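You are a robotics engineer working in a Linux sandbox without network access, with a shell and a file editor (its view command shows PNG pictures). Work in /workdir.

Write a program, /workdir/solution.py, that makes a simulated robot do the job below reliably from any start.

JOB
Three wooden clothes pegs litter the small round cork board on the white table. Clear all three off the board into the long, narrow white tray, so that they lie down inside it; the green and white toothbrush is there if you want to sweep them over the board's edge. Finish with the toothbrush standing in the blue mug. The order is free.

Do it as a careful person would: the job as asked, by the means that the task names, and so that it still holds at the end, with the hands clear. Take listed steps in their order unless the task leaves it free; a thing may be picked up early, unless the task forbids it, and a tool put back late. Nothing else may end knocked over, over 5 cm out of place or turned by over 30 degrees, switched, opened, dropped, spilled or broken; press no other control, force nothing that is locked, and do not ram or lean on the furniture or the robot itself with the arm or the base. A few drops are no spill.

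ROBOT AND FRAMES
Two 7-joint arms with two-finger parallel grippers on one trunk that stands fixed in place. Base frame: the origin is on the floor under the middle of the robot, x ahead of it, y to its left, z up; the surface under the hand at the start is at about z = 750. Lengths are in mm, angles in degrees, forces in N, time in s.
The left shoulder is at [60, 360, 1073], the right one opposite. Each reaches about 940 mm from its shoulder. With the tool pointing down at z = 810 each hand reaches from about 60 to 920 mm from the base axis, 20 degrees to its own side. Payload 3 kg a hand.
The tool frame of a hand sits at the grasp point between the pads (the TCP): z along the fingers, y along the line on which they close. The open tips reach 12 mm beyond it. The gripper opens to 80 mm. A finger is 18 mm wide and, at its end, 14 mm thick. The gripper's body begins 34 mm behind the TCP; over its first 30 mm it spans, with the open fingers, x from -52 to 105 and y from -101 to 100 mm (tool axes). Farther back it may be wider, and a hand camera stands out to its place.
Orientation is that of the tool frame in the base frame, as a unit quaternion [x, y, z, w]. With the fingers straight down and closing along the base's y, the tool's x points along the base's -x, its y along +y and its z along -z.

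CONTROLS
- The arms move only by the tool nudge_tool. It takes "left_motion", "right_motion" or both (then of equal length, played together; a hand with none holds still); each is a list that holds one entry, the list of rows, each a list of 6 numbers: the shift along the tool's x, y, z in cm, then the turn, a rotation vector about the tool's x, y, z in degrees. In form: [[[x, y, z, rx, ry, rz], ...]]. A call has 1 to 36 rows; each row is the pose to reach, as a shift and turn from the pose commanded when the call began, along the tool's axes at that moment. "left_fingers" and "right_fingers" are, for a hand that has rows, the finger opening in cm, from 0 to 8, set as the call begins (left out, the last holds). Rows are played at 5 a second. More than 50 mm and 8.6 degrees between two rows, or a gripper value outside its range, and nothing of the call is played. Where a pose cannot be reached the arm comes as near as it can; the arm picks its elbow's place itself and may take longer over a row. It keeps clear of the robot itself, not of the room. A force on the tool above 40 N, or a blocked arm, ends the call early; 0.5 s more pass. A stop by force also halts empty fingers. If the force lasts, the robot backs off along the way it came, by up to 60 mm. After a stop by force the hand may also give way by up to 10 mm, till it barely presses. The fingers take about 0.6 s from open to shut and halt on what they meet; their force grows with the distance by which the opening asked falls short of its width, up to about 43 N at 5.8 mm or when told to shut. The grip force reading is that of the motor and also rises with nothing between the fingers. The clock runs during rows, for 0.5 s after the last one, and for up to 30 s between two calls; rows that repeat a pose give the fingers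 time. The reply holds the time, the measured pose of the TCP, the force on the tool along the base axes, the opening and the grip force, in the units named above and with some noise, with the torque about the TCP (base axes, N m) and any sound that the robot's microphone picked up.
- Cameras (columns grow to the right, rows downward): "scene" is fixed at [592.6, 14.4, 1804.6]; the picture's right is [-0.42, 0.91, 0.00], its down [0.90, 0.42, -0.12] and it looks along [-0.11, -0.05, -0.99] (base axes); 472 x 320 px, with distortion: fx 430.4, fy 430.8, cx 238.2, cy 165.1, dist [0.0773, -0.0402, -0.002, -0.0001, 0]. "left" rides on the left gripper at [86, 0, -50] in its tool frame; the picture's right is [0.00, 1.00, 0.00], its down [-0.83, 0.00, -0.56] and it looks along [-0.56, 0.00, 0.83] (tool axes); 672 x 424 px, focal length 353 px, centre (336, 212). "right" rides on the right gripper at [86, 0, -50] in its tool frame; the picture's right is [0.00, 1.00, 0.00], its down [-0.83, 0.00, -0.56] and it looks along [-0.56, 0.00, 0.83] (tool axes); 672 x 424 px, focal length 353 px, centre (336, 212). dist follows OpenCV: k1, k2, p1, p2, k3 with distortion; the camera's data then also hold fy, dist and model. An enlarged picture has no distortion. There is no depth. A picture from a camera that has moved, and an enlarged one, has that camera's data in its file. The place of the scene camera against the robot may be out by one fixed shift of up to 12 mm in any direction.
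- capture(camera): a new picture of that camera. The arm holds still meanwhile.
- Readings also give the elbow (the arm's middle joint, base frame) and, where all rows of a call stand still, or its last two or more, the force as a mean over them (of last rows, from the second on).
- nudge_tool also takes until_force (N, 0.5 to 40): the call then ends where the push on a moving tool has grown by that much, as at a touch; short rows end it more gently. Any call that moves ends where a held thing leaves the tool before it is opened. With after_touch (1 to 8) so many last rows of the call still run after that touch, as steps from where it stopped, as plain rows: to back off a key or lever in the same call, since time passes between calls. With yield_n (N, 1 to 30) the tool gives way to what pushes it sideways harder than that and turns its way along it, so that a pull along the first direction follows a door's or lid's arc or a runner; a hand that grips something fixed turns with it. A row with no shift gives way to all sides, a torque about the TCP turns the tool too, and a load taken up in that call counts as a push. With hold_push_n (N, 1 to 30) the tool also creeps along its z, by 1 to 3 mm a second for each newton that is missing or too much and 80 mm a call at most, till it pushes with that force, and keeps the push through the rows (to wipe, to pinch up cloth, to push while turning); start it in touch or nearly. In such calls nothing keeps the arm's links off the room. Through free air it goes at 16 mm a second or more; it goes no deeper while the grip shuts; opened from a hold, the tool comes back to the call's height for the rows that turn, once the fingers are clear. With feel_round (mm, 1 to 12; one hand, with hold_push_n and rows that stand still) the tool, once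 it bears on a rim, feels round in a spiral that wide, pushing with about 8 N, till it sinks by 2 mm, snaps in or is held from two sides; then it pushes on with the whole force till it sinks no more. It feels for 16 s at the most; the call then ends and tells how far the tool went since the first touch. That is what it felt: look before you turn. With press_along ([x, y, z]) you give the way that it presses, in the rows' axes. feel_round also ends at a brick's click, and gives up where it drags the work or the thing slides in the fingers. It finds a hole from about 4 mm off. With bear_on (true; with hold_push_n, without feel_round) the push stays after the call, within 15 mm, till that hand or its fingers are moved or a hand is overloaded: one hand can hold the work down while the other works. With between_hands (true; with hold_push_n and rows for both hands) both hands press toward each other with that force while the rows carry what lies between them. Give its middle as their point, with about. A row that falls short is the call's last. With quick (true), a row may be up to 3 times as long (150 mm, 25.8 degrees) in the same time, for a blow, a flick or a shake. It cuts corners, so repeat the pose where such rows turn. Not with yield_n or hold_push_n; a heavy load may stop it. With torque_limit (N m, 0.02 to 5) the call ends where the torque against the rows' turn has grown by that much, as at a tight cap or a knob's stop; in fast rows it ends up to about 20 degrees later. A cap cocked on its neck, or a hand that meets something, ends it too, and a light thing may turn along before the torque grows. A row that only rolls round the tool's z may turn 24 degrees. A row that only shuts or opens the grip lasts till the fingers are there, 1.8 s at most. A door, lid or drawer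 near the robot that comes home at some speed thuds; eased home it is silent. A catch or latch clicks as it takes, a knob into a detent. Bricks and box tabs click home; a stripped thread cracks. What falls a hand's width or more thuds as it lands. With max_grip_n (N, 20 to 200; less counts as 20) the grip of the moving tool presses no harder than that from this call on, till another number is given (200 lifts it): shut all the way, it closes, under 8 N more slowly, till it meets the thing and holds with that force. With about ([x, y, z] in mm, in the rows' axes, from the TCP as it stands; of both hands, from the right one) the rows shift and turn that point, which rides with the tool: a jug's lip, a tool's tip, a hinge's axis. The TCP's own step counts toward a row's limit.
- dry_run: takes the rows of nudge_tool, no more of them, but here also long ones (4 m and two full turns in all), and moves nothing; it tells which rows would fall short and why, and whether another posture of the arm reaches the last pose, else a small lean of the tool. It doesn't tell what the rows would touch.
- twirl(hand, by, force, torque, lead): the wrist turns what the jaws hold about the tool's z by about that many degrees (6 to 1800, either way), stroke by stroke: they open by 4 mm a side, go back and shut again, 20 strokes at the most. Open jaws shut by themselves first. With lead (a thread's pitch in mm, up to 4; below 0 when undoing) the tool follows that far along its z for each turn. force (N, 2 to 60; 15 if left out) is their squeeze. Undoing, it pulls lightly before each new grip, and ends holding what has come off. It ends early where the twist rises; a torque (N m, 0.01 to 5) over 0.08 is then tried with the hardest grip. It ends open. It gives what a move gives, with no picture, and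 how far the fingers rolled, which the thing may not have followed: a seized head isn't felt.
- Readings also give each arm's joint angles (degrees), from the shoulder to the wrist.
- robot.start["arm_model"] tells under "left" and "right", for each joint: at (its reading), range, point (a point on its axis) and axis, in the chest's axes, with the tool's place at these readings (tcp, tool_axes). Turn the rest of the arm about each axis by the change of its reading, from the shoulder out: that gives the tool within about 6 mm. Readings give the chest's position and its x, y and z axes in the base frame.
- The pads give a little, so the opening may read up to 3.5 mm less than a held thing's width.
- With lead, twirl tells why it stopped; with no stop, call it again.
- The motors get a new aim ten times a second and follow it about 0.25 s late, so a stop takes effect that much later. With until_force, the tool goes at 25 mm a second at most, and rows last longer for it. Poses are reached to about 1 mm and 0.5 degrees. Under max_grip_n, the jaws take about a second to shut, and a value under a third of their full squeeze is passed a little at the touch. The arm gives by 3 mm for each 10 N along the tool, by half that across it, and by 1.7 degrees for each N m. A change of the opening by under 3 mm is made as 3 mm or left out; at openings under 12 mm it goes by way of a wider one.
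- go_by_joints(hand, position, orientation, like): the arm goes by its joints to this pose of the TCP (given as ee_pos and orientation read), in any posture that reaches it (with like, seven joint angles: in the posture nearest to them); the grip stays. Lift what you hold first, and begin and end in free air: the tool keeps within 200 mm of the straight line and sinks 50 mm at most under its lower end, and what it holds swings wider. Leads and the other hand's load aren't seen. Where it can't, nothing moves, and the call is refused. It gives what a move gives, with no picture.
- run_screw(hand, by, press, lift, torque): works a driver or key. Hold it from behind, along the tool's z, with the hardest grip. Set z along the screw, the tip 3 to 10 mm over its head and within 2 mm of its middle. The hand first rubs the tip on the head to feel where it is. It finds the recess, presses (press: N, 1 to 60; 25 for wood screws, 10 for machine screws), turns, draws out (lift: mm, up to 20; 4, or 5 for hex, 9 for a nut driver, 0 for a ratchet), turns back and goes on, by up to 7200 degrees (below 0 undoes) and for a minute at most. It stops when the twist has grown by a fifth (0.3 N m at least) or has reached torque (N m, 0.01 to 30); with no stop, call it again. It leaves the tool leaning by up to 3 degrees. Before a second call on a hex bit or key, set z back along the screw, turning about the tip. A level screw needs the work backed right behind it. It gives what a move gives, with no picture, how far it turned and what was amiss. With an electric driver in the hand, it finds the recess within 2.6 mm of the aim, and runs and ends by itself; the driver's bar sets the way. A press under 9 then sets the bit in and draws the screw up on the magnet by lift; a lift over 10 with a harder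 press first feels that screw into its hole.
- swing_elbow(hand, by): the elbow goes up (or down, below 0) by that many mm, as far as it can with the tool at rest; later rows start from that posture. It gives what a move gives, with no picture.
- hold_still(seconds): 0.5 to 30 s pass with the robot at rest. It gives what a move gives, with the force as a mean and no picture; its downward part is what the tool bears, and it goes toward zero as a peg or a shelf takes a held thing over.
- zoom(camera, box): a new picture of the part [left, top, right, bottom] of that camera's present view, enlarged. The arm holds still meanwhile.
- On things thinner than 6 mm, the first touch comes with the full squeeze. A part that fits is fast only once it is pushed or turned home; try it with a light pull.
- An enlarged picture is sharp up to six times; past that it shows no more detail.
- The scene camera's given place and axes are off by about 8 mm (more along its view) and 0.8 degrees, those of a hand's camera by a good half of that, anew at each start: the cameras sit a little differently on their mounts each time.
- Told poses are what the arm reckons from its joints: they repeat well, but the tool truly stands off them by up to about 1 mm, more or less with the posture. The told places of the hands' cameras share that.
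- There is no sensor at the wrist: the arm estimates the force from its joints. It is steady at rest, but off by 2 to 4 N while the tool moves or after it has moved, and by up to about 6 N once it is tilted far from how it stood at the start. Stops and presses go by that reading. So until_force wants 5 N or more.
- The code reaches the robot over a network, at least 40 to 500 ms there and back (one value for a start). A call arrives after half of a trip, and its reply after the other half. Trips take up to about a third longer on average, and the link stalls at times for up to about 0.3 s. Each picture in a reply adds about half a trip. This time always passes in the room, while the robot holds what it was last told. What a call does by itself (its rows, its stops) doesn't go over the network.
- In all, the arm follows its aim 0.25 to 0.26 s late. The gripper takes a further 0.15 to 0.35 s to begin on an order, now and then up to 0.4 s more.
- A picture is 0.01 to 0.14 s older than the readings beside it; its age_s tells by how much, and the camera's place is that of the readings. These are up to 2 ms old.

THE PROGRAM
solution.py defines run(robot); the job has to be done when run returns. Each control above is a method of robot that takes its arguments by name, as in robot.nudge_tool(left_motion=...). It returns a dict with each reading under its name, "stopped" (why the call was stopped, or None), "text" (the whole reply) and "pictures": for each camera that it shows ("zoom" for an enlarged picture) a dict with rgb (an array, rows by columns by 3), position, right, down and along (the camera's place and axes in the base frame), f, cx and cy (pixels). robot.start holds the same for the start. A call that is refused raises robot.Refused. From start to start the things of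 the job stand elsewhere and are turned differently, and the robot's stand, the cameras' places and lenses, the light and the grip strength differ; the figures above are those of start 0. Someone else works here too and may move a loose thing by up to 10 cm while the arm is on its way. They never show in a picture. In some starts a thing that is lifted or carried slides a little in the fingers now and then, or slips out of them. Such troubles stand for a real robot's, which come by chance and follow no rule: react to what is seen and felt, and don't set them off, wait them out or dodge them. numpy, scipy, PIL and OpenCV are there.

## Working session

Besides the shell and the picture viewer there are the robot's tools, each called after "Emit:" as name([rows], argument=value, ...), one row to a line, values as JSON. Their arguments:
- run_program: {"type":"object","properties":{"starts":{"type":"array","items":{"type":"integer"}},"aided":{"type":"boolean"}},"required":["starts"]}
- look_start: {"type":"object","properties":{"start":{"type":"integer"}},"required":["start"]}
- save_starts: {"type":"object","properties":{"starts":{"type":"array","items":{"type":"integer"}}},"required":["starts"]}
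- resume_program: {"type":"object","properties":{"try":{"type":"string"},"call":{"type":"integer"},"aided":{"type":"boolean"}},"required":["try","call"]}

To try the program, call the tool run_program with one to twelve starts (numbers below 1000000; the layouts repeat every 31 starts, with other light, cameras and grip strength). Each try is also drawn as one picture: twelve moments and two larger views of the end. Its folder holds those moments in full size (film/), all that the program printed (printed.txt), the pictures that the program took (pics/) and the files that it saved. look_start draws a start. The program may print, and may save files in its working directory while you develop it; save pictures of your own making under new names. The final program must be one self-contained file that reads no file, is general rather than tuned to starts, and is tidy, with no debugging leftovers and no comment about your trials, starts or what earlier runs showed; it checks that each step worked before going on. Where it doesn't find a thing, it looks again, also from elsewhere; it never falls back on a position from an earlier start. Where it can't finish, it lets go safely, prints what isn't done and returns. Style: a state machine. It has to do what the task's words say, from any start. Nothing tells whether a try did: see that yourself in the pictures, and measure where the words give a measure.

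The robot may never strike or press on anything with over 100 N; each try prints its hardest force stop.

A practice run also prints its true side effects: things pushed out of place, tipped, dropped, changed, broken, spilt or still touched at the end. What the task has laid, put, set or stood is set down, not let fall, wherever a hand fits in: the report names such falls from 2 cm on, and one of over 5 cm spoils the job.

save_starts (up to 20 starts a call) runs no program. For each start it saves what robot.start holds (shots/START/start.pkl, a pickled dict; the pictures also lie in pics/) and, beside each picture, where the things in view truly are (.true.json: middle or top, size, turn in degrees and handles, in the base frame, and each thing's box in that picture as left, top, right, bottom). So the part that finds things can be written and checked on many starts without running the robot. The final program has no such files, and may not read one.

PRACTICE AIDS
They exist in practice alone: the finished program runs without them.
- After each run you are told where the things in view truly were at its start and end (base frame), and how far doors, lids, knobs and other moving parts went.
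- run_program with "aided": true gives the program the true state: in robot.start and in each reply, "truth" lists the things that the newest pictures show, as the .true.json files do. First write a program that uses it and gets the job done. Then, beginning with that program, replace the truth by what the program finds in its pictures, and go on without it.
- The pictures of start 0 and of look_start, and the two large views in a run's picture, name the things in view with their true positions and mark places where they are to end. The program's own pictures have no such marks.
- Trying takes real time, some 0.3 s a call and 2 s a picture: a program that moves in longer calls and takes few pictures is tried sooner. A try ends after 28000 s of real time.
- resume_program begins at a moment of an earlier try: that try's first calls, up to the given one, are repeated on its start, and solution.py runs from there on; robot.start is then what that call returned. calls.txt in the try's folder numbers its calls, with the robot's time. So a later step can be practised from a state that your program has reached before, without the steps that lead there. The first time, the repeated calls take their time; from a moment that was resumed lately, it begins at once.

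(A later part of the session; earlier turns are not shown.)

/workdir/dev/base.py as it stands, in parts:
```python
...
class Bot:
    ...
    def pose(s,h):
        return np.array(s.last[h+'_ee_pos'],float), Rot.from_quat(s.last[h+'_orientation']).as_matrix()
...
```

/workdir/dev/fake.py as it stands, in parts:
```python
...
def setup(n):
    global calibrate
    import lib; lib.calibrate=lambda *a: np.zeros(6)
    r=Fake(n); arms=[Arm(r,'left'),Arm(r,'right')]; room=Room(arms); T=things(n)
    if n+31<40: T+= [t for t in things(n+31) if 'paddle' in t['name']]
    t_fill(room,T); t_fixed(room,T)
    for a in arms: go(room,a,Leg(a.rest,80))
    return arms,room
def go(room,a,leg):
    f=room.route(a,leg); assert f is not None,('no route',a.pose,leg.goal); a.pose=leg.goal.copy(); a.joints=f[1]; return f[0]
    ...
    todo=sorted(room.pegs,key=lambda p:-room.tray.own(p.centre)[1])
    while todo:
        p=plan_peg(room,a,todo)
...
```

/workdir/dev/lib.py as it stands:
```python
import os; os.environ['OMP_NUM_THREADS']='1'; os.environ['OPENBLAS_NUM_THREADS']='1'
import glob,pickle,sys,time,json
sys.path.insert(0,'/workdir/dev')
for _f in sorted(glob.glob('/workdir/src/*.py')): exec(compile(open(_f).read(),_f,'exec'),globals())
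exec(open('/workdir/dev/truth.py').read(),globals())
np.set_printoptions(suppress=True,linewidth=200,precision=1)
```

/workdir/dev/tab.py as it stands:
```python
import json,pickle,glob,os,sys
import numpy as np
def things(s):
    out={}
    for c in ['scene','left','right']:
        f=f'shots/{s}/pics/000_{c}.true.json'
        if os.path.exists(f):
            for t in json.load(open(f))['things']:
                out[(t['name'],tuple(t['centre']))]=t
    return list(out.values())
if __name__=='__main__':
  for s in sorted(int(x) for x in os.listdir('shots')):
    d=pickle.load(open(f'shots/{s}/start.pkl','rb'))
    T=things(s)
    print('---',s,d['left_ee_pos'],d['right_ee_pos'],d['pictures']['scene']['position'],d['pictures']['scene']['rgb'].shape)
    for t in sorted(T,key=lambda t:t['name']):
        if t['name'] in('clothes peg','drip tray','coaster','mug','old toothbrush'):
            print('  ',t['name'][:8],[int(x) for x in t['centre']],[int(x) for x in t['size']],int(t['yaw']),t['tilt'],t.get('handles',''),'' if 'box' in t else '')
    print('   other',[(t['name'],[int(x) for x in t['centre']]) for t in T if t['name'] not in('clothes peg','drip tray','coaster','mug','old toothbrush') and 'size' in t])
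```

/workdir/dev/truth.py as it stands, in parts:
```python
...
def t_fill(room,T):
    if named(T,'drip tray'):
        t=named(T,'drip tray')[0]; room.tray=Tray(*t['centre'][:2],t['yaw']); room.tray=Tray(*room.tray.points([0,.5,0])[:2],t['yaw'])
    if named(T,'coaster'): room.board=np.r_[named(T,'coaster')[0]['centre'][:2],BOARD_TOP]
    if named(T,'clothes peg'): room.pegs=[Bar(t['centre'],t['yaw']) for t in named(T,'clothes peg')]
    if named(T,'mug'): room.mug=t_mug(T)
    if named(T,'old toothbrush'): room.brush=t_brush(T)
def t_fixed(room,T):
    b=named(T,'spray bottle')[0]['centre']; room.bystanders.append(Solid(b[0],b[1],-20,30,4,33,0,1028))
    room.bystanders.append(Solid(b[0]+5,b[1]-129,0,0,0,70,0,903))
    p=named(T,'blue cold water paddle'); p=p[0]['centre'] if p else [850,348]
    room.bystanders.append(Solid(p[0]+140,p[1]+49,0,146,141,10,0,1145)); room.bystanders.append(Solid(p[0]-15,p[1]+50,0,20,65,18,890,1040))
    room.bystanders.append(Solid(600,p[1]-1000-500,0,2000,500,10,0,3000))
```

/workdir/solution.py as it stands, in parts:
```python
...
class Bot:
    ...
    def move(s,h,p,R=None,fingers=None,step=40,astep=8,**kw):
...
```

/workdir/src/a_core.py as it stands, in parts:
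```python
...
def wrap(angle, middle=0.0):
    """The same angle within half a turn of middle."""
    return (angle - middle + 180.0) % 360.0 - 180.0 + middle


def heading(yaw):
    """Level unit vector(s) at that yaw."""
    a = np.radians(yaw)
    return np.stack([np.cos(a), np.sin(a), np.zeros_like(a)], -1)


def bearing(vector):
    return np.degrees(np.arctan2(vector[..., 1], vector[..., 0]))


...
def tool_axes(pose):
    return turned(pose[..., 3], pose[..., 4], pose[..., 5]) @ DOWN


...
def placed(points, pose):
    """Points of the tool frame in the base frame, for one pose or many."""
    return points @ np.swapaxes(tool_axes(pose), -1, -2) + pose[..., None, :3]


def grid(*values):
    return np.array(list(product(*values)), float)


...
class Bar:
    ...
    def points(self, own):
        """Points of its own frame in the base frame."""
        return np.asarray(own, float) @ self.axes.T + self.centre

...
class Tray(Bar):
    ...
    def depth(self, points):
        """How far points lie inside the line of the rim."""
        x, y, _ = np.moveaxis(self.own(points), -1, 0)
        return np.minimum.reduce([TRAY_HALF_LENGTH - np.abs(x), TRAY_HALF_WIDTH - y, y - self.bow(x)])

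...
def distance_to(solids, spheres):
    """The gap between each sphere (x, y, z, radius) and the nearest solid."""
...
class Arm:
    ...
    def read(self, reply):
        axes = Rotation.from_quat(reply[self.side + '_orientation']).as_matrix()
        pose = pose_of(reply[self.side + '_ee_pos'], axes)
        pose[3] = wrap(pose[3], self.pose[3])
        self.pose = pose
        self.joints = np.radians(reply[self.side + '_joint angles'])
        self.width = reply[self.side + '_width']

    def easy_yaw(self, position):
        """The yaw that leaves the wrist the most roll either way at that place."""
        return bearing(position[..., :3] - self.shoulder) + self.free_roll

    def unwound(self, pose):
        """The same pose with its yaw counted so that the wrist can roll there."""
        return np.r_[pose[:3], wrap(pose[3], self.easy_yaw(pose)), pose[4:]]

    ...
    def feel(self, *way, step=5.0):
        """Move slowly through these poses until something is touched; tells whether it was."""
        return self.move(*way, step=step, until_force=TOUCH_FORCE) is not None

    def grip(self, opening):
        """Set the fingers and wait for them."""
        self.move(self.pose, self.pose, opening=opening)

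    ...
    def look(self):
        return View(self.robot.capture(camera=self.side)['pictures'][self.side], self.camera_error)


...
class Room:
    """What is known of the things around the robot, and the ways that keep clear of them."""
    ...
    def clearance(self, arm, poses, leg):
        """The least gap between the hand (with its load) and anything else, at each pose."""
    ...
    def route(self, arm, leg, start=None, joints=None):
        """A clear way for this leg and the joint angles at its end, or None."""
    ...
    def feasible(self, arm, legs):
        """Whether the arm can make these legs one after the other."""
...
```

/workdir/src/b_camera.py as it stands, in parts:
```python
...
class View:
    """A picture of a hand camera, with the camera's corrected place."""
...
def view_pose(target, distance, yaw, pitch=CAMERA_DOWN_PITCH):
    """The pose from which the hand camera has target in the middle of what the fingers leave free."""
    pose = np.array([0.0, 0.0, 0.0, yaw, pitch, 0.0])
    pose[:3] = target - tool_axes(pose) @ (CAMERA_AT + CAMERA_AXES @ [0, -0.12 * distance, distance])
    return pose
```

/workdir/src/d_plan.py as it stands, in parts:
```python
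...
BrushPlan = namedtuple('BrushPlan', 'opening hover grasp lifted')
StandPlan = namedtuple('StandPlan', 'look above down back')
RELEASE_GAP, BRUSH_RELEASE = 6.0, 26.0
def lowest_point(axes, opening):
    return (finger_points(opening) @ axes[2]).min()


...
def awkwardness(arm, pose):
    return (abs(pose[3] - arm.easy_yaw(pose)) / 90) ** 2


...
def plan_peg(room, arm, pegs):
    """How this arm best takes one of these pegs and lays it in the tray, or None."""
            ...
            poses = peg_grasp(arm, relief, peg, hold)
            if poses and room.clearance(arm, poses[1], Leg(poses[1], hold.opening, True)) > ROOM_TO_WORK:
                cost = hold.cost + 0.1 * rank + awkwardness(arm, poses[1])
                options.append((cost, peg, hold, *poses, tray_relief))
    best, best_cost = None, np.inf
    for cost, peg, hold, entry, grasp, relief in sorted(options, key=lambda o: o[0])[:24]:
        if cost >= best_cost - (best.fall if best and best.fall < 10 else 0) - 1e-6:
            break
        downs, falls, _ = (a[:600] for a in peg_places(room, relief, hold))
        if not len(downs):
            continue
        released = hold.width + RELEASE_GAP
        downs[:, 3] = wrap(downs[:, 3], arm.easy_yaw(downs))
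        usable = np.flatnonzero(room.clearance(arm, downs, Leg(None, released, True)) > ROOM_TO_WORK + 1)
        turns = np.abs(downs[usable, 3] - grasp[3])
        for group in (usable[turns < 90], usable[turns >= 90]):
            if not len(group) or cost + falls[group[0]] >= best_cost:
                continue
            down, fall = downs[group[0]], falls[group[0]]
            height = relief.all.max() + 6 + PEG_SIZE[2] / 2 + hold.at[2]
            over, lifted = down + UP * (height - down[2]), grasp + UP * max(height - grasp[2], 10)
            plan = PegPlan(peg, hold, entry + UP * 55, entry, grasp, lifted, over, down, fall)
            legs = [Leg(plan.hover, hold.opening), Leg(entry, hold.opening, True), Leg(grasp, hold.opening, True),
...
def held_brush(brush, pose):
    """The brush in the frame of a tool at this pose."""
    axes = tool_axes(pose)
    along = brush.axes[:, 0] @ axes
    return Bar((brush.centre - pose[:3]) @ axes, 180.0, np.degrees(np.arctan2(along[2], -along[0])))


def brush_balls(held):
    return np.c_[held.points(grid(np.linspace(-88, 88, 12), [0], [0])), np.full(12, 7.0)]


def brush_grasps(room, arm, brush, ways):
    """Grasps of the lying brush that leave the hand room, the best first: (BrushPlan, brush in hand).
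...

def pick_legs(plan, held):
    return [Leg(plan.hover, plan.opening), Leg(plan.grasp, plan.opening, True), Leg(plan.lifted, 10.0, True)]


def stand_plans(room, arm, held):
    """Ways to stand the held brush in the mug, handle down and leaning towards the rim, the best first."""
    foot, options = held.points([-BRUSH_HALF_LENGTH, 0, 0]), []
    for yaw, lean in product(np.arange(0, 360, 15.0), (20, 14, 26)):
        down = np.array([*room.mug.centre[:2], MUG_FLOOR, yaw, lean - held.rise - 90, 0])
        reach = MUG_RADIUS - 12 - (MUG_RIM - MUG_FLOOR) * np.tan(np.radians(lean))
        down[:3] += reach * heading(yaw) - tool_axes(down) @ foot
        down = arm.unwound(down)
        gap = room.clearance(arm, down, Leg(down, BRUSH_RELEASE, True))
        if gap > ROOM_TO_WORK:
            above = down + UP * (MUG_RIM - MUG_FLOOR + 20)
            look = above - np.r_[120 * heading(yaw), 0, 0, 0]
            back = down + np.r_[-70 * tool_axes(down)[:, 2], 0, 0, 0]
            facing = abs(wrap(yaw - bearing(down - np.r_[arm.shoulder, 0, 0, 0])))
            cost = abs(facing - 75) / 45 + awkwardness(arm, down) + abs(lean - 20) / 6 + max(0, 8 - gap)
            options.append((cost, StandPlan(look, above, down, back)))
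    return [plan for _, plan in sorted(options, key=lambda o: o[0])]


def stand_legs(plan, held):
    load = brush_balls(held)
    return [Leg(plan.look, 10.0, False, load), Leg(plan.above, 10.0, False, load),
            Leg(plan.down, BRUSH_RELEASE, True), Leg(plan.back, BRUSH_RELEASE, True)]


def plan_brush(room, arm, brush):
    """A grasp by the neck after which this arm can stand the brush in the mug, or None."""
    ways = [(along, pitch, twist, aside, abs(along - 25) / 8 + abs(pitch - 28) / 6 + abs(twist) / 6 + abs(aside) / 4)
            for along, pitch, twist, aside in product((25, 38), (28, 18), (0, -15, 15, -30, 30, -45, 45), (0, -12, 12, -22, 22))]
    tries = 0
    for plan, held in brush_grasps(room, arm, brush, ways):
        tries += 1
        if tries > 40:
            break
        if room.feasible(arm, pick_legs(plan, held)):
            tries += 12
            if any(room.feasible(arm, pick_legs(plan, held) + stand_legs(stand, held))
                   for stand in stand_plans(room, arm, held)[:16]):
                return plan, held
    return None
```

```bash
cd /workdir; python - <<'E'
import re
s=open('src/d_plan.py').read()
s=s.replace("""    return (abs(pose[3] - arm.easy_yaw(pose)) / 90) ** 2
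""","""    roll = abs(pose[3] - arm.easy_yaw(pose))
    return (roll / 90) ** 2 + max(roll - 140, 0) / 2
""")
open('src/d_plan.py','w').write(s)
s=open('dev/fake.py').read()
s=s.replace("    t_fill(room,T); t_fixed(room,T)\n","""    t_fill(room,T); t_fixed(room,T)
    if room.board is None: room.board=room.tray.points([-88,11,BOARD_TOP])
    if len(room.pegs)<3: room.pegs=[Bar(room.tray.points([-86,y,784]),room.tray.yaw-1) for y in(33,5,-23)]
""")
s=s.replace("    while todo:","    while todo and os.environ.get('PEGS','1')=='1':")
open('dev/fake.py','w').write(s)
E
(timeout 560 python dev/fake.py $(seq 0 15) > view/f1.txt 2>&1 & timeout 560 python dev/fake.py $(seq 16 30) > view/f2.txt 2>&1; wait); cat view/f1.txt view/f2.txt | sed 's/w72 s0 //g'
```

```text
0 l [y-3 p0 (22,19,0) f0] [y-3 p0 (26,4,2) f0] [y-3 p0 (14,-13,2) f4] 2.4s | r tw45 p28 o80 0.5s l tw45 p28 o80 4.2s 
1 l [y-3 p0 (22,19,0) f0] [y-3 p0 (26,4,2) f0] [y-3 p0 (14,-13,2) f4] 2.1s | r tw-30 p28 o69 3.6s l NONE 8.2s 
2 l [y-1 p0 (18,19,-0) f0] [y-1 p0 (18,2,-0) f0] [y-1 p0 (18,-13,2) f8] 2.2s | r NONE 1.4s l tw-15 p18 o61 1.8s 
3 l [y-58 p0 (18,19,-0) f0] [y-58 p0 (18,2,-0) f0] [y-58 p0 (22,-14,4) f6] 2.2s | r tw0 p28 o40 0.4s l tw0 p28 o40 0.4s 
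4 r [y117 p0 (18,19,-0) f0] [y117 p0 (18,2,0) f0] [y117 p0 (22,-14,4) f6] 2.2s | r tw30 p28 o69 0.4s l NONE 1.2s 
5 l [y-97 p0 (22,19,0) f0] [y-97 p0 (18,3,-2) f0] [y-97 p0 (22,-14,4) f7] 2.1s | r tw45 p28 o56 0.4s l tw0 p28 o40 0.6s 
6 l [y-25 p0 (18,19,0) f0] [y-25 p0 (18,2,-0) f0] [y-25 p0 (14,-14,2) f8] 2.1s | r tw30 p28 o69 0.5s l NONE 10.5s 
7 l [y-151 p0 (18,19,-0) f0] [y-151 p0 (18,2,-0) f0] [y-151 p0 (14,-15,4) f8] 2.1s | r tw-0 p28 o40 0.5s l tw0 p28 o40 1.0s 
8 l [y4 p0 (26,19,0) f0] [y4 p0 (22,4,-2) f0] [y4 p0 (18,-11,0) f8] 2.2s | r tw0 p28 o40 0.9s l tw45 p28 o56 1.2s 
9 l [y-40 p0 (18,19,0) f0] [y-40 p0 (22,4,2) f0] [y-40 p0 (34,-12,8) f2] 2.1s | r tw-45 p28 o56 6.0s l tw0 p28 o40 0.4s 
10 l [y-87 p0 (18,19,0) f0] [y-87 p0 (18,2,0) f0] [y-87 p0 (18,-12,-0) f10] 1.9s | r tw0 p28 o40 0.4s l tw-45 p28 o56 1.8s 
11 l [y-25 p0 (18,19,-0) f0] [y-25 p0 (18,2,0) f0] [y-25 p0 (14,-14,2) f8] 1.7s | r tw0 p28 o76 0.8s l tw45 p28 o56 0.5s 
12 l [y-106 p0 (18,19,0) f0] [y-106 p0 (22,4,2) f0] [y-106 p0 (14,-13,2) f1] 1.9s | r tw0 p28 o40 1.1s l NONE 3.8s 
13 r [y120 p0 (18,19,-0) f0] [y-60 p0 (22,4,2) f0] [y-60 p0 (14,-13,2) f0] 2.1s | r NONE 9.0s l NONE 14.5s 
14 r [y2 p0 (18,19,0) f0] [y2 p0 (22,4,2) f0] [y2 p0 (34,-12,8) f0] 2.1s | r tw30 p28 o45 2.7s l NONE 4.0s 
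15 l [y-1 p0 (18,19,0) f0] [y-1 p0 (18,3,0) f0] [y-1 p0 (22,-13,4) f5] 1.9s | r NONE 5.3s l NONE 5.6s 
16 l [y-138 p0 (18,19,0) f0] [y-138 p0 (18,2,0) f0] [y-138 p0 (18,-13,2) f8] 2.3s | r NONE 5.7s l NONE 3.9s 
17 r [y135 p0 (18,19,0) f0] [y135 p0 (18,2,0) f0] [y135 p0 (14,-14,2) f8] 2.1s | r tw0 p28 o40 0.4s l tw15 p18 o40 1.3s 
18 l [y-108 p0 (18,19,0) f0] [y-108 p0 (30,4,2) f0] [y-108 p0 (14,-12,0) f6] 2.2s | r tw-30 p28 o45 2.7s l tw0 p28 o40 0.7s 
19 l [y-4 p0 (18,19,-0) f0] [y-4 p0 (18,2,0) f0] [y-4 p0 (18,-13,2) f8] 1.9s | r NONE 0.1s l NONE 0.1s 
20 l [y-38 p0 (18,19,0) f0] [y-38 p0 (18,2,0) f0] [y-38 p0 (22,-14,4) f8] 2.1s | r tw0 p28 o40 1.4s l tw30 p28 o45 2.5s 
21 l [y-108 p0 (18,19,0) f0] [y-108 p0 (30,4,2) f0] [y-108 p0 (14,-12,0) f6] 2.0s | r tw0 p28 o40 0.4s l tw45 p28 o56 2.2s 
22 l [y-1 p0 (18,19,0) f0] [y-1 p0 (18,3,-0) f0] [y-1 p0 (22,-13,4) f5] 2.1s | r tw0 p28 o40 0.4s l tw-15 p28 o40 0.4s 
23 l [y-1 p0 (18,19,0) f0] [y-1 p0 (18,3,-0) f0] [y-1 p0 (22,-13,4) f5] 2.1s | r tw30 p28 o45 0.4s l tw0 p28 o40 0.4s 
24 l [y-93 p0 (22,19,0) f0] [y-93 p0 (26,4,2) f0] [y-93 p0 (14,-13,2) f4] 2.2s | r NONE 9.4s l tw-0 p28 o40 0.4s 
25 l [y-22 p0 (18,19,0) f0] [y-22 p0 (22,4,2) f0] [y-22 p0 (34,-12,8) f3] 2.0s | r NONE 11.8s l tw0 p28 o56 0.3s 
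26 l [y-97 p0 (22,19,0) f0] [y-97 p0 (18,3,-2) f0] [y-97 p0 (22,-14,4) f7] 1.8s | r tw0 p28 o40 0.4s l tw-15 p28 o40 0.3s 
27 l [y-160 p0 (18,19,0) f0] [y-160 p0 (18,2,0) f0] [y20 p0 (22,-14,4) f6] 1.7s | r tw0 p28 o40 0.7s l tw-45 p28 o56 1.1s 
28 l [y-1 p0 (18,19,0) f0] [y-1 p0 (18,2,-0) f0] [y-1 p0 (18,-13,2) f8] 1.9s | r tw45 p28 o56 0.9s l NONE 3.8s 
29 l [y-66 p0 (18,19,0) f0] [y-66 p0 (18,2,0) f0] [y-66 p0 (22,-14,4) f6] 2.1s | r tw-30 p28 o45 2.1s l NONE 14.3s 
30 r [y174 p28 (18,20,-0) f0] [w12 s17 y84 p15 (38,5,0) f4] [w12 s0 y84 p15 (-2,-8,-15) f9] 2.7s | r tw0 p28 o40 0.7s l tw0 p28 o40 0.4s 
```

```bash
cd /workdir; cat > dev/f2.py <<'E'
from fake import *
for n in [int(x) for x in sys.argv[1:]]:
    arms,room=setup(n); brush=room.brush; room.brush=None
    print(n,'mug',room.mug.centre[:2],round(room.mug.handle_yaw),'brush',brush.centre[:2],brush.yaw)
    for a in arms[::-1]:
        g=next(brush_grasps(room,a,Bar([400,0,BRUSH_AXIS],0),[(25,28,0,0,0)]),None) or next(brush_grasps(room,a,Bar([350,-200,BRUSH_AXIS],0),[(25,28,0,0,0)]),None)
        held=g[1]; P=stand_plans(room,a,held); t=time.time()
        az=bearing(room.mug.centre-a.shoulder)
        ok=[(round(wrap(p.down[3]-az)),round(p.down[4])) for p in P if round(p.down[4])==-42 and room.feasible(a,stand_legs(p,held))]
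        print('   ',a.side,len(P),'rise',round(held.rise),sorted(o[0] for o in ok),'static',sorted(round(wrap(p.down[3]-az)) for p in P if round(p.down[4])==-42),'%.1f'%(time.time()-t),flush=True)
E
(timeout 560 python dev/f2.py 2 13 15 16 > view/f1.txt 2>&1 & timeout 560 python dev/f2.py 19 24 25 20 > view/f2.txt 2>&1; wait); cat view/f1.txt view/f2.txt
```

```text
2 mug [ 592.5 -155.3] 140 brush [ 399. -161.] -93.0
Traceback (most recent call last):
  File "/workdir/dev/f2.py", line 7, in <module>
    held=g[1]; P=stand_plans(room,a,held); t=time.time()
         ~^^^
TypeError: 'NoneType' object is not subscriptable
19 mug [730.  50.] -90 brush [590.  48.] -27.0
    right 65 rise -28 [-76, -61, -46] static [-166, -151, -136, -121, -106, -91, -76, -61, -46, -31, -16, -1, 14, 29, 89, 104, 119, 134, 149, 164, 179] 1.6
    left 65 rise -28 [-65, -50, -35, 25, 40] static [-170, -155, -140, -125, -110, -95, -80, -65, -50, -35, -20, -5, 10, 25, 40, 55, 70, 85, 145, 160, 175] 1.5
24 mug [727.   38.3] 178 brush [406.  -4.] -111.0
    right 67 rise -28 [-61, -16, 14, 29, 44, 59] static [-166, -151, -136, -121, -106, -91, -76, -61, -16, -1, 14, 29, 44, 59, 74, 89, 104, 119, 134, 149, 164, 179] 2.4
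    left 67 rise -28 [-64, -49, -34, 41, 56, 71] static [-169, -154, -139, -124, -109, -94, -79, -64, -49, -34, -19, -4, 41, 56, 71, 86, 101, 116, 131, 146, 161, 176] 2.4
25 mug [ 624.6 -162.3] -101 brush [512. -65.] -109.0
    right 46 rise -28 [-64] static [-169, -154, -139, -124, -109, -94, -79, -64, -49, -34, -19, -4, 11, 161, 176] 2.1
    left 46 rise -28 [-77, -62, -47, -32, -17, 13, 28, 43] static [-137, -122, -107, -92, -77, -62, -47, -32, -17, -2, 13, 28, 43, 58, 73] 1.3
20 mug [ 672.1 -142.9] -6 brush [420.  48.] 145.0
    right 20 rise -28 [-95, -80] static [-155, -140, -125, -110, -95, -80] 0.9
    left 20 rise -28 [-66, -51, -36, -21] static [-96, -81, -66, -51, -36, -21] 0.6
```

```bash
cd /workdir; python - <<'E'
s=open('src/d_plan.py').read()
s=s.replace("StandPlan = namedtuple('StandPlan', 'look above down back')","StandPlan = namedtuple('StandPlan', 'above down back')")
s=s.replace("""            look = above - np.r_[120 * heading(yaw), 0, 0, 0]
""","")
s=s.replace("StandPlan(look, above, down, back)","StandPlan(above, down, back)")
s=s.replace("cost = abs(facing - 75) / 45 +","cost = abs(facing - 55) / 40 +")
i=s.index("def stand_legs")
s=s[:i]+'''def stand_legs(plan, held):
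    return [Leg(plan.above, 10.0, False, brush_balls(held)),
            Leg(plan.down, BRUSH_RELEASE, True), Leg(plan.back, BRUSH_RELEASE, True)]


def plan_stand(room, arm, held, before=()):
    """The best way for this arm to stand the held brush in the mug after these legs, or None."""
    plans = stand_plans(room, arm, held)[:30]
    return next((plan for plan in plans if room.feasible(arm, [*before, *stand_legs(plan, held)])), None)


def plan_brush(room, arm, brush):
    """A grasp by the neck after which this arm can stand the brush in the mug, or None."""
    ways = [(along, pitch, twist, aside, abs(along - 25) / 8 + abs(pitch - 28) / 4 + abs(twist) / 8 + abs(aside) / 5)
            for along, pitch, twist, aside in product((25, 38), (28, 18), (0, -15, 15, -30, 30), (0, -12, 12))]
    tried = set()
    for plan, held in brush_grasps(room, arm, brush, ways):
        kind = tuple(np.round(plan.grasp[3:5]))
        if kind not in tried:
            tried.add(kind)
            if room.feasible(arm, pick_legs(plan)):
                return (plan, held) if plan_stand(room, arm, held, pick_legs(plan)) else None
    return None


def plan_shift(room, arm, brush):
    """A grasp anywhere on the brush and the pose that lays it down in the open, its handle towards
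    the robot, or None."""
    solids = room.solids()[1:]
    spots = []
    for x, y, yaw in product(range(380, 541, 40), range(-240, 241, 40), (0, -30, 30, -60, 60)):
        spot = Bar([x, y, BRUSH_AXIS], yaw)
        around = np.r_[spot.points(grid([-95, -50, 0, 50, 95], [0], [0])),
                       spot.points(grid([30, 100], [-70, 70], [70])), spot.points([[170, 0, 190]])]
        gap = distance_to(solids, np.c_[around, np.zeros(len(around))]).min()
        if gap > 30 and np.abs(np.r_[spot.centre - brush.centre, wrap(yaw - brush.yaw)]).max() > 35:
            spots.append((max(0, 90 - gap) / 8 + abs(yaw) / 25 + np.hypot(x - 440, y) / 80, spot))
    spots = [spot for _, spot in sorted(spots, key=lambda s: s[0])[:8]]
    ways = [(along, pitch, twist + flip, aside, abs(along + 10) / 25 + abs(pitch) / 12 + abs(twist) / 10 + abs(aside) / 6)
            for along, pitch, twist, flip, aside
            in product((-10, 20, -40, 45, -70), (0, 20, -12), (0, -25, 25, -50, 50), (0, 180), (0, -20, 20))]
    tried = Counter()
    for plan, held in brush_grasps(room, arm, brush, ways):
        kind = tuple(np.round(plan.grasp[3:5]))
        tried[kind] += 1
        if tried[kind] > 1 or len(tried) > 12 or not room.feasible(arm, pick_legs(plan)):
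            continue
        lying = tool_axes(plan.grasp) @ held.axes[:, 0]
        for spot in spots:
            down = plan.grasp + np.r_[0, 0, 0, spot.yaw - bearing(lying), 0, 0]
            down[:3] += spot.centre - placed(held.centre[None], down)[0]
            down = arm.unwound(down)
            legs = [Leg(down + UP * 30, 10.0, False, brush_balls(held)), Leg(down, 40.0, True)]
            if room.feasible(arm, pick_legs(plan) + legs):
                return plan, held, down
    return None
'''
s=s.replace("def pick_legs(plan, held):","def pick_legs(plan):")
s=s.replace("""    return Bar((brush.centre - pose[:3]) @ axes, 180.0, np.degrees(np.arctan2(along[2], -along[0])))""",
"""    return Bar((brush.centre - pose[:3]) @ axes, bearing(along), np.degrees(np.arcsin(along[2])))""")
open('src/d_plan.py','w').write(s)
s=open('dev/fake.py').read()
i=s.index("    for a in arms[::-1]:")
s=s[:i]+'''    rng=np.random.default_rng(n+int(os.environ.get('SEED',0))*100)
    if os.environ.get('SEED'):
        while True:
            b=Bar(brush.centre+heading(rng.uniform(0,360))*rng.uniform(50,100),brush.yaw+rng.uniform(-20,20)); P=b.points(grid(np.linspace(-95,95,9),[0],[0]))
            if distance_to(room.solids()[1:],np.c_[P,np.full(9,20)]).min()>0 and P[:,0].min()>245: brush=b; break
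    t=time.time()
    for k in range(3):
        order=sorted(arms,key=lambda a:np.linalg.norm(a.shoulder[:2]-room.mug.centre[:2])); done=False
        for a in order:
            r=plan_brush(room,a,brush)
            if r: out+=f'{a.side[0]} tw{wrap(r[0].grasp[3]-brush.yaw):.0f} p{r[0].grasp[4]:.0f} o{r[0].opening:.0f} OK'; done=True; break
        if done: break
        for a in sorted(arms,key=lambda a:np.linalg.norm(a.shoulder[:2]-brush.centre[:2])):
            r=plan_shift(room,a,brush)
            if r:
                tw=wrap(r[0].grasp[3]-brush.yaw); brush=Bar(placed(r[1].centre[None],r[2])[0],bearing(tool_axes(r[2])@r[1].axes[:,0])); out+=f'shift {a.side[0]} tw{tw:.0f} p{r[0].grasp[4]:.0f} o{r[0].opening:.0f} -> {brush.centre[:2].round()} {brush.yaw:.0f}; '; break
        else: out+='NO SHIFT'; break
    print(out,f'{time.time()-t:.1f}s',flush=True)
'''
open('dev/fake.py','w').write(s)
E
export PEGS=0; (timeout 560 python dev/fake.py $(seq 0 15) > view/f1.txt 2>&1 & timeout 560 python dev/fake.py $(seq 16 30) > view/f2.txt 2>&1; wait); cat view/f1.txt view/f2.txt | sed 's/w72 s0 //g'
```

```text
0 l 0.0s | shift r tw0 p0 o40 -> [380.  40.] 0; r tw0 p28 o40 OK 1.2s
1 l 0.0s | r tw-30 p18 o69 OK 8.2s
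2 l 0.0s | shift r tw-180 p-12 o40 -> [380. -80.] 0; r tw-15 p28 o40 OK 7.6s
3 l 0.0s | r tw0 p28 o40 OK 0.4s
4 r 0.0s | r tw30 p28 o69 OK 0.4s
5 l 0.0s | l tw0 p28 o40 OK 2.3s
6 l 0.0s | r tw30 p28 o69 OK 0.4s
7 l 0.0s | r tw-0 p28 o40 OK 0.4s
8 l 0.0s | r tw0 p28 o40 OK 1.2s
9 l 0.0s | l tw0 p28 o40 OK 2.3s
10 l 0.0s | r tw0 p28 o40 OK 0.4s
11 l 0.0s | r tw30 p28 o69 OK 2.1s
12 l 0.0s | r tw0 p28 o40 OK 2.8s
13 r 0.0s | r tw0 p28 o40 OK 1.0s
14 r 0.0s | r tw30 p28 o45 OK 1.5s
15 l 0.0s | shift r tw-180 p0 o40 -> [380.  -0.] -0; l tw0 p28 o40 OK 2.5s
16 l 0.0s | shift l tw0 p0 o40 -> [420.  -0.] 0; r tw0 p28 o40 OK 4.9s
17 r 0.0s | l tw30 p28 o45 OK 1.1s
18 l 0.0s | r tw-30 p28 o45 OK 1.0s
19 l 0.0s | shift l tw0 p0 o40 -> [420.   0.] 0; l tw0 p28 o40 OK 0.9s
20 l 0.0s | r tw0 p28 o40 OK 4.7s
21 l 0.0s | r tw0 p28 o40 OK 0.4s
22 l 0.0s | l tw-15 p28 o40 OK 0.4s
23 l 0.0s | l tw0 p28 o40 OK 0.4s
24 l 0.0s | l tw-0 p28 o40 OK 0.4s
25 l 0.0s | r tw30 p18 o69 OK 7.9s
26 l 0.0s | r tw0 p28 o40 OK 0.4s
27 l 0.0s | r tw0 p28 o40 OK 0.4s
28 l 0.0s | shift r tw-180 p20 o40 -> [380. 240.] 30; r tw0 p28 o40 OK 4.3s
29 l 0.0s | r tw-30 p28 o45 OK 1.0s
30 r 0.0s | r tw0 p28 o40 OK 0.7s
```

```bash
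cd /workdir; python - <<'E'
s=open('src/d_plan.py').read()
i=s.index("def plan_shift")
s=s[:i]+'''def open_spots(room, away_from=None):
    """Free places for the brush to lie, its handle towards the robot, the best first."""
    solids, spots = room.solids()[1:], []
    for x, y, yaw in product(range(380, 541, 40), range(-240, 241, 40), (0, -30, 30, -60, 60)):
        spot = Bar([x, y, BRUSH_AXIS], yaw)
        around = spot.points(np.r_[grid([-95, -50, 0, 50, 95], [0], [0]), grid([30, 100], [-70, 70], [70]), [[170, 0, 190]]])
        gap = distance_to(solids, np.c_[around, np.zeros(len(around))]).min()
        if gap > 30 and (away_from is None or np.linalg.norm(spot.centre - away_from.centre) > 35
                         or abs(wrap(yaw - away_from.yaw)) > 35):
            spots.append((max(0, 80 - gap) / 8 + abs(yaw) / 25 + np.hypot(x - 440, y) / 60, spot))
    return [spot for _, spot in sorted(spots, key=lambda s: s[0])[:8]]


def plan_lay(room, arm, held, spots, before=()):
    """The pose that lays the held brush down level at one of these spots after these legs, or None."""
    along = held.axes[:, 0]
    pitch = np.degrees(np.arctan(along[2] / along[0]))
    for spot in spots:
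        down = np.array([0, 0, 0, spot.yaw + (180 if along[0] > 0 else 0), pitch, 0.0])
        down[:3] = spot.centre - placed(held.centre[None], down)[0]
        down[2] = max(down[2], TABLE + 1 - lowest_point(tool_axes(down), 40.0))
        down = arm.unwound(down)
        if room.feasible(arm, [*before, Leg(down + UP * 30, 10.0, False, brush_balls(held)), Leg(down, 40.0, True)]):
            return down
    return None


def plan_shift(room, arm, brush):
    """A grasp anywhere on the brush after which this arm can lay it in the open, or None."""
    spots = open_spots(room, brush)
    ways = [(along, pitch, twist + flip, aside, abs(along + 10) / 25 + abs(pitch) / 12 + abs(twist) / 10 + abs(aside) / 6)
            for along, pitch, twist, flip, aside
            in product((-10, 20, -40, 45, -70), (0, 20, -12), (0, -25, 25, -50, 50), (0, 180), (0, -20, 20))]
    tried = set()
    for plan, held in brush_grasps(room, arm, brush, ways):
        kind = tuple(np.round(plan.grasp[3:5]))
        if kind not in tried and len(tried) < 12:
            tried.add(kind)
            if room.feasible(arm, pick_legs(plan)) and plan_lay(room, arm, held, spots, pick_legs(plan)) is not None:
                return plan, held
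    return None
'''
s=s.replace("""        usable = np.flatnonzero(room.clearance(arm, downs, Leg(None, released, True)) > ROOM_TO_WORK + 1)
""","""        gaps = room.clearance(arm, downs, Leg(None, released, True))
        usable = np.array([i for i in np.argsort(costs + np.maximum(10 - gaps, 0)) if gaps[i] > ROOM_TO_WORK], int)
""").replace("downs, falls, _ = (a","downs, falls, costs = (a")
open('src/d_plan.py','w').write(s)
E
cat > src/e_job.py <<'E'


# ---------------------------------------------------------------- the job

class State(Enum):
    SURVEY = auto()
    LOOK_AT_PEGS = auto()
    PICK_PEG = auto()
    PLACE_PEG = auto()
    CHOOSE_ARM = auto()
    PICK_BRUSH = auto()
    SHIFT_BRUSH = auto()
    STAND_BRUSH = auto()
    LOOK_FOR_BRUSH = auto()
    FINISH = auto()


# Poses high over the left half of the table from which to survey it; the right arm mirrors them.
SURVEYS = (np.array([[400, 200, 1170, 0, 25, 0], [520, 170, 1170, 0, 10, 0], [520, 420, 1170, 0, 10, 0]], float),
           np.array([[380, 380, 1150, 0, 34, 0], [600, 300, 1180, 0, 25, 0], [480, 40, 1150, 0, 30, 0]], float))
MOST_VISITS = {State.SURVEY: 3, State.LOOK_AT_PEGS: 16, State.CHOOSE_ARM: 12, State.LOOK_FOR_BRUSH: 12}


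class Job:
    """The state machine: each state is the method of its name and returns the next state."""

    def __init__(self, robot):
        self.arms = [Arm(robot, side) for side in ('left', 'right')]
        self.room = Room(self.arms)
        self.overview = [View(robot.start['pictures'][arm.side], arm.camera_error) for arm in self.arms]
        self.arm = None
        self.visits = Counter()
        self.peg_plan = self.brush_plan = self.brush = self.held = None
        self.pegs_done = self.brush_done = False

    def run(self):
        state = State.SURVEY
        while state is not None:
            self.visits[state] += 1
            if self.visits[state] > MOST_VISITS.get(state, np.inf):
                state = State.CHOOSE_ARM if state is State.LOOK_AT_PEGS else State.FINISH
                continue
            state = getattr(self, state.name.lower())()

    # ---- moving and looking

    def travel(self, leg, step=40.0):
        """Take the working arm by a clear way to the leg's goal; tells whether it arrived."""
        found = self.room.route(self.arm, leg)
        if found is None:
            return False
        holding = leg.load is not None
        stopped = self.arm.move(*found[0], opening=None if holding else leg.opening, step=step)
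        return not stopped and self.arm.near(leg.goal, 8.0)

    def rest(self):
        """Take the working arm out of the way."""
        if self.arm is not None and not self.arm.near(self.arm.rest):
            if not self.travel(Leg(self.arm.rest, WIDE_OPEN)):
                self.arm.feel(self.arm.pose + UP * max(1100 - self.arm.pose[2], 20), step=20.0)
                self.travel(Leg(self.arm.rest, WIDE_OPEN))

    def use(self, arm):
        if arm is not self.arm:
            self.rest()
            self.arm = arm

    def nearest_first(self, point):
        return sorted(self.arms, key=lambda arm: np.linalg.norm((point - arm.shoulder)[:2]))

    def look_at(self, target, distance, yaws=(), sides=((-30, -50), (30, 50)), load=None):
        """Views of target from above, one from each of these offsets along the tool's x and y."""
        arm = self.arm
        straight_on = bearing(target - arm.shoulder)
        yaws = sorted((wrap(yaw, arm.easy_yaw(target)) for yaw in yaws), key=lambda yaw: abs(yaw - straight_on))
        opening = WIDE_OPEN if load is None else arm.width
        for farther, pitch, yaw in product((0, 80, 180), (25, 5), [*yaws, straight_on]):
            pose = view_pose(target, distance + farther, yaw, pitch)
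            legs = [Leg(pose + np.r_[x * heading(yaw) + y * heading(yaw + 90), 0, 0, 0], opening, False, load)
                    for x, y in sides]
            legs.sort(key=lambda leg: np.linalg.norm((leg.goal - arm.pose)[:3]))
            if (all(self.room.clearance(arm, leg.goal, leg) > ROOM_TO_TRAVEL for leg in legs)
                    and self.room.feasible(arm, legs)):
                return [arm.look() for leg in legs if self.travel(leg)]
        return []

    def sweep(self, poses):
        """Views of the whole table by both arms."""
        views = []
        for arm in self.arms:
            self.use(arm)
            mirror = [1, np.sign(arm.shoulder[1]), 1, 1, 1, 1]
            views += [arm.look() for pose in poses if self.travel(Leg(pose * mirror, WIDE_OPEN))]
        return views

    def holds(self, width):
        return self.arm.width > 0.5 * width

    def let_go(self, opening):
        """Open the fingers and rise clear."""
        self.arm.grip(opening)
        self.arm.feel(self.arm.pose + UP * 45, step=10.0)

    # ---- the states

    def survey(self):
        """Find the things of the job and what stands around them."""
        room = self.room
        self.use(self.arms[1])
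        self.overview += self.sweep(SURVEYS[(self.visits[State.SURVEY] - 1) % 2])
        room.board, room.mug = find_board(self.overview), find_mug(self.overview)
        room.tray = None if room.board is None else find_tray(self.overview, room.board)
        room.brush = self.brush = find_brush(self.overview, room)
        if any(thing is None for thing in (room.tray, room.mug, room.brush)):
            return State.SURVEY
        room.bystanders += find_bystanders(self.overview, room)
        self.use(self.nearest_first(room.board)[0])
        return State.LOOK_AT_PEGS

    def look_at_pegs(self):
        """See where the pegs are, and plan the next one that does not yet lie in the tray."""
        room = self.room
        middle = (2 * room.tray.centre + room.board) / 3
        middle[2] = TRAY_RIM
        views = self.look_at(middle, 230, (room.tray.yaw + 90, room.tray.yaw - 90))
        room.board = find_board(views)
        room.tray = find_tray(views, room.board, room.tray)
        room.pegs = find_pegs(views, room)
        astray = [peg for peg in room.pegs if not lies_in(room.tray, peg)]
        if not astray:
            self.pegs_done = len(room.pegs) == PEG_COUNT
            return State.CHOOSE_ARM if self.pegs_done else State.LOOK_AT_PEGS
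        astray.sort(key=lambda peg: -room.tray.own(peg.centre)[1])
        self.peg_plan = plan_peg(room, self.arm, astray)
        if self.peg_plan is None:
            self.use(next(arm for arm in self.arms if arm is not self.arm))
            return State.LOOK_AT_PEGS
        return State.PICK_PEG

    def pick_peg(self):
        arm, plan, hold = self.arm, self.peg_plan, self.peg_plan.hold
        if not self.travel(Leg(plan.hover, hold.opening)):
            return State.LOOK_AT_PEGS
        seen = refit_peg(arm.look(), plan.peg, self.room)
        if seen is None:
            return State.LOOK_AT_PEGS
        shift = np.r_[seen.points(hold.at) - plan.peg.points(hold.at), seen.yaw - plan.peg.yaw, 0, 0]
        arm.move(plan.hover + shift - UP * 35)
        arm.feel(plan.entry + shift)
        if hold.slide and arm.near(plan.entry + shift, 3.0):
            arm.feel(plan.grasp + shift)
        if arm.near(plan.grasp + shift, 3.0):
            arm.grip(0.0)
            if abs(arm.width - hold.width) < 4:
                self.room.pegs.remove(plan.peg)
                return State.PLACE_PEG
        self.let_go(hold.opening)
        return State.LOOK_AT_PEGS

    def place_peg(self):
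        arm, plan, hold = self.arm, self.peg_plan, self.peg_plan.hold
        arm.move(np.r_[arm.pose[:2], plan.lifted[2], arm.pose[3:]], step=10.0)
        if self.holds(hold.width):
            self.travel(Leg(plan.over, hold.width, False, np.zeros((0, 4))), step=20.0)
        if self.holds(hold.width) and arm.near(plan.over):
            arm.feel(plan.down + UP * 6)
            if arm.near(plan.down + UP * 6, 2.0):
                arm.feel(plan.down - UP * (3 if plan.fall < 2 else 0), step=1.0)
        elif self.holds(hold.width):
            arm.feel(arm.pose - UP * (arm.pose[2] - TABLE))
        arm.move(arm.pose + UP * 0.5)
        self.let_go(min(hold.width + RELEASE_GAP, WIDE_OPEN))
        return State.LOOK_AT_PEGS

    def choose_arm(self):
        """Choose the arm that takes the brush to the mug, or else one that first lays it in the open."""
        room = self.room
        self.rest()
        room.brush = None
        for planner, near in ((plan_brush, room.mug.centre), (plan_shift, self.brush.centre)):
            for arm in self.nearest_first(near):
                found = planner(room, arm, self.brush)
                if found:
                    self.use(arm)
                    self.brush_plan = planner, found[0]
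                    return State.PICK_BRUSH
        return State.LOOK_FOR_BRUSH

    def pick_brush(self):
        room, arm, (planner, plan) = self.room, self.arm, self.brush_plan
        views = self.look_at(self.brush.centre, 250, [plan.grasp[3]])
        self.brush = find_brush(views, room)
        if self.brush is None:
            return State.LOOK_FOR_BRUSH
        found = planner(room, arm, self.brush)
        if not found:
            return State.CHOOSE_ARM
        plan, self.held = found
        if not self.travel(Leg(plan.hover, plan.opening)):
            return State.CHOOSE_ARM
        arm.move(plan.grasp + UP * 25)
        arm.feel(plan.grasp + UP * 5)
        if arm.near(plan.grasp + UP * 5, 2.5):
            arm.feel(plan.grasp - UP * 4, step=1.0)
        if arm.near(plan.grasp):
            arm.move(arm.pose + UP * 1.0)
            arm.grip(0.0)
            if self.holds(8):
                arm.move(arm.pose + UP * 15, step=10.0)
                self.held = refit_held(arm.look(), arm.pose, self.held) if self.holds(8) else None
                if self.held is not None:
                    return State.STAND_BRUSH if planner is plan_brush else State.SHIFT_BRUSH
                arm.feel(plan.grasp)
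        self.let_go(plan.opening)
        return State.CHOOSE_ARM if self.visits[State.PICK_BRUSH] % 4 == 0 else State.PICK_BRUSH

    def shift_brush(self):
        """Lay the brush down in the open, where it is easy to take."""
        arm = self.arm
        down = plan_lay(self.room, arm, self.held, open_spots(self.room, self.brush))
        if down is not None:
            self.travel(Leg(down + UP * 30, arm.width, False, brush_balls(self.held)), step=25.0)
        if self.holds(8):
            arm.feel(arm.pose - UP * (arm.pose[2] - TABLE), step=3.0)
            arm.move(arm.pose + UP * 1.0)
        self.brush = brush_in_room(self.held, arm.pose)
        self.let_go(40.0)
        return State.LOOK_FOR_BRUSH

    def stand_brush(self):
        room, arm = self.room, self.arm
        plan = plan_stand(room, arm, self.held)
        if plan is None:
            return State.SHIFT_BRUSH
        views = self.look_at(room.mug.centre + [0, 0, MUG_RIM], 230, [plan.down[3]], [(-70, 0)], brush_balls(self.held))
        if self.holds(8) and views:
            room.mug = find_mug(views, room.mug)
            self.held = refit_held(views[0], arm.pose, self.held)
            plan = plan_stand(room, arm, self.held)
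            if plan is None:
                return State.SHIFT_BRUSH
            self.travel(stand_legs(plan, self.held)[0], step=25.0)
        if self.holds(8) and arm.near(plan.above):
            refit_held(arm.look(), arm.pose, self.held)
            arm.feel(plan.down + UP * 8)
            arm.feel(plan.down - UP * 8, step=1.0)
            print('stand', np.round(arm.pose - plan.down, 1), np.round(plan.down), arm.width)
            arm.look()
            arm.move(arm.pose + UP * 1.0)
            self.brush = brush_in_room(self.held, arm.pose)
            arm.grip(BRUSH_RELEASE)
            arm.feel(plan.back, step=10.0)
        else:
            self.brush = brush_in_room(self.held, arm.pose)
            self.brush.centre[2] = BRUSH_AXIS
        return State.LOOK_FOR_BRUSH

    def look_for_brush(self):
        """See whether the brush stands in the mug, or else where it lies."""
        room = self.room
        room.brush = self.brush
        views = self.look_at(self.brush.centre, 300)
        self.brush = find_brush(views, room)
        if self.brush is None:
            self.brush = find_brush(self.sweep(SURVEYS[0]), room)
        room.brush = self.brush
        self.brush_done = stands_in(room.mug, self.brush)
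        return State.FINISH if self.brush_done else State.CHOOSE_ARM

    def finish(self):
        self.rest()
        if not self.pegs_done:
            print('Not done: the pegs do not all lie in the tray.')
        if not self.brush_done:
            print('Not done: the toothbrush does not stand in the mug.')
        return None


def brush_in_room(held, pose):
    along = tool_axes(pose) @ held.axes[:, 0]
    return Bar(placed(held.centre[None], pose)[0], bearing(along), np.degrees(np.arcsin(along[2])))


def lies_in(tray, peg):
    ends = peg.points([[-33, 0, 0], [33, 0, 0]])
    return tray.depth(ends).min() > 3 and ends[:, 2].max() < TRAY_FLOOR + 13


def stands_in(mug, brush):
    foot = brush.points([-BRUSH_HALF_LENGTH, 0, 0])
    return brush.rise > 45 and np.linalg.norm((foot - mug.centre)[:2]) < MUG_RADIUS + 5


def run(robot):
    Job(robot).run()
E
cat > dev/logger.py <<'E'

import pickle, sys, time, traceback
LOG=[]; TRUTH={}
class Logged:
    def __init__(s,r):
        s.r=r; s.start=r.start; s.Refused=r.Refused; s.last=r.start; s.n=0; s.keep(r.start,'start')
    def keep(s,rep,tag):
        T=rep.get('truth') or []
        for n in set(t['name'] for t in T): TRUTH[n]=[t for t in T if t['name']==n]
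        for cam,p in rep['pictures'].items():
            if cam=='scene': continue
            q=dict(p); q['rgb']=cv2.imencode('.png',p['rgb'])[1]
            LOG.append(dict(tag=tag,cam=cam,pic=q,n=s.n,state={k:v for k,v in s.last.items() if k not in('pictures','truth','text')},truth=T))
    def __getattr__(s,name):
        def f(**k):
            rep=getattr(s.r,name)(**k); s.n+=1
            if 'left_ee_pos' in rep:
                s.last=rep; h='left' if any(x.startswith('left') for x in k) else 'right'
                st=rep['stopped']
                if st and 'as much as was asked' not in st: print('  !! call',s.n,STATE[0],st[:150],rep[h+'_ee_pos'],rep[h+'_contact_force'],rep[h+'_width'])
                snd=[l for l in rep['text'].split('\n') if 'sound' in l or 'heard' in l or 'thud' in l]
                if snd: print('  !! call',s.n,snd)
            if rep.get('pictures'): s.keep(rep,STATE[0])
            return rep
        return f
STATE=['']
def run(robot):
    r=Logged(robot); job=Job(r)
    for st in State:
        def wrapf(st,fn):
            def g():
                STATE[0]=st.name; t=time.process_time(); n=r.n; t0=r.last['time']; out=fn(); a=job.arm
                print(f'{n:3d} {t0:5.0f}s {st.name} -> {out and out.name} {a and a.side} {a and np.round(a.pose).astype(int).tolist()} w{a and a.width} cpu {time.process_time()-t:.1f}')
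                return out
            return g
        setattr(job,st.name.lower(),wrapf(st,getattr(job,st.name.lower())))
    try: job.run()
    except Exception: print(traceback.format_exc())
    pickle.dump(LOG,open('log.pkl','wb'))
E
cat > dev/stub.py <<'E'

def allT(): return [t for l in TRUTH.values() for t in l]
def _room():
    r=Room([]); t_fill(r,allT()); return r
def find_board(views): return _room().board
def find_tray(views,board,guess=None): return _room().tray
def find_mug(views,guess=None): return _room().mug
def find_brush(views,room):
    t=TRUTH['old toothbrush'][0]; c=np.array(t['centre'],float); d=c-np.array(t['handles'][0])-[0,0,4]
    if c[2]<762: return Bar([*c[:2],BRUSH_AXIS],bearing(d) if abs(wrap(bearing(d)-t['yaw']))>10 else t['yaw'])
    return Bar(c,bearing(d),np.degrees(np.arctan2(d[2]+4,np.hypot(*d[:2]))))
def find_bystanders(views,room):
    r=Room([]); t_fixed(r,allT()); return r.bystanders[1:]
def find_pegs(views,room):
    P=_room().pegs; print('   pegs',[(np.round(room.tray.own(p.centre)).tolist(),round(wrap(p.yaw-room.tray.yaw)),t['tilt']) for p,t in zip(P,TRUTH['clothes peg'])]); return P
def refit_peg(view,peg,room):
    p=min(_room().pegs,key=lambda p:np.linalg.norm(p.centre-peg.centre)); return p if np.linalg.norm(p.centre-peg.centre)<5 else None
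def refit_held(view,pose,held):
    t=TRUTH['old toothbrush'][0]; o=lambda p:np.round((np.array(p)-pose[:3])@tool_axes(pose),1)
    print('   held centre',o(t['centre']),'handle',o(t['handles'][0]),'nominal',np.round(held.points([[0,0,0],[-38,0,0]]),1).tolist()); return held
E
cat > dev/build.sh <<'E'
#!/bin/bash
cd /workdir
case $1 in
stub) cat src/*.py dev/truth.py dev/logger.py dev/stub.py > solution.py;;
log) cat src/*.py dev/logger.py > solution.py;;
final) cat src/*.py > solution.py;;
esac
python -m py_compile solution.py && wc -l solution.py
E
chmod +x dev/build.sh; dev/build.sh stub
```

```text
1101 solution.py
```

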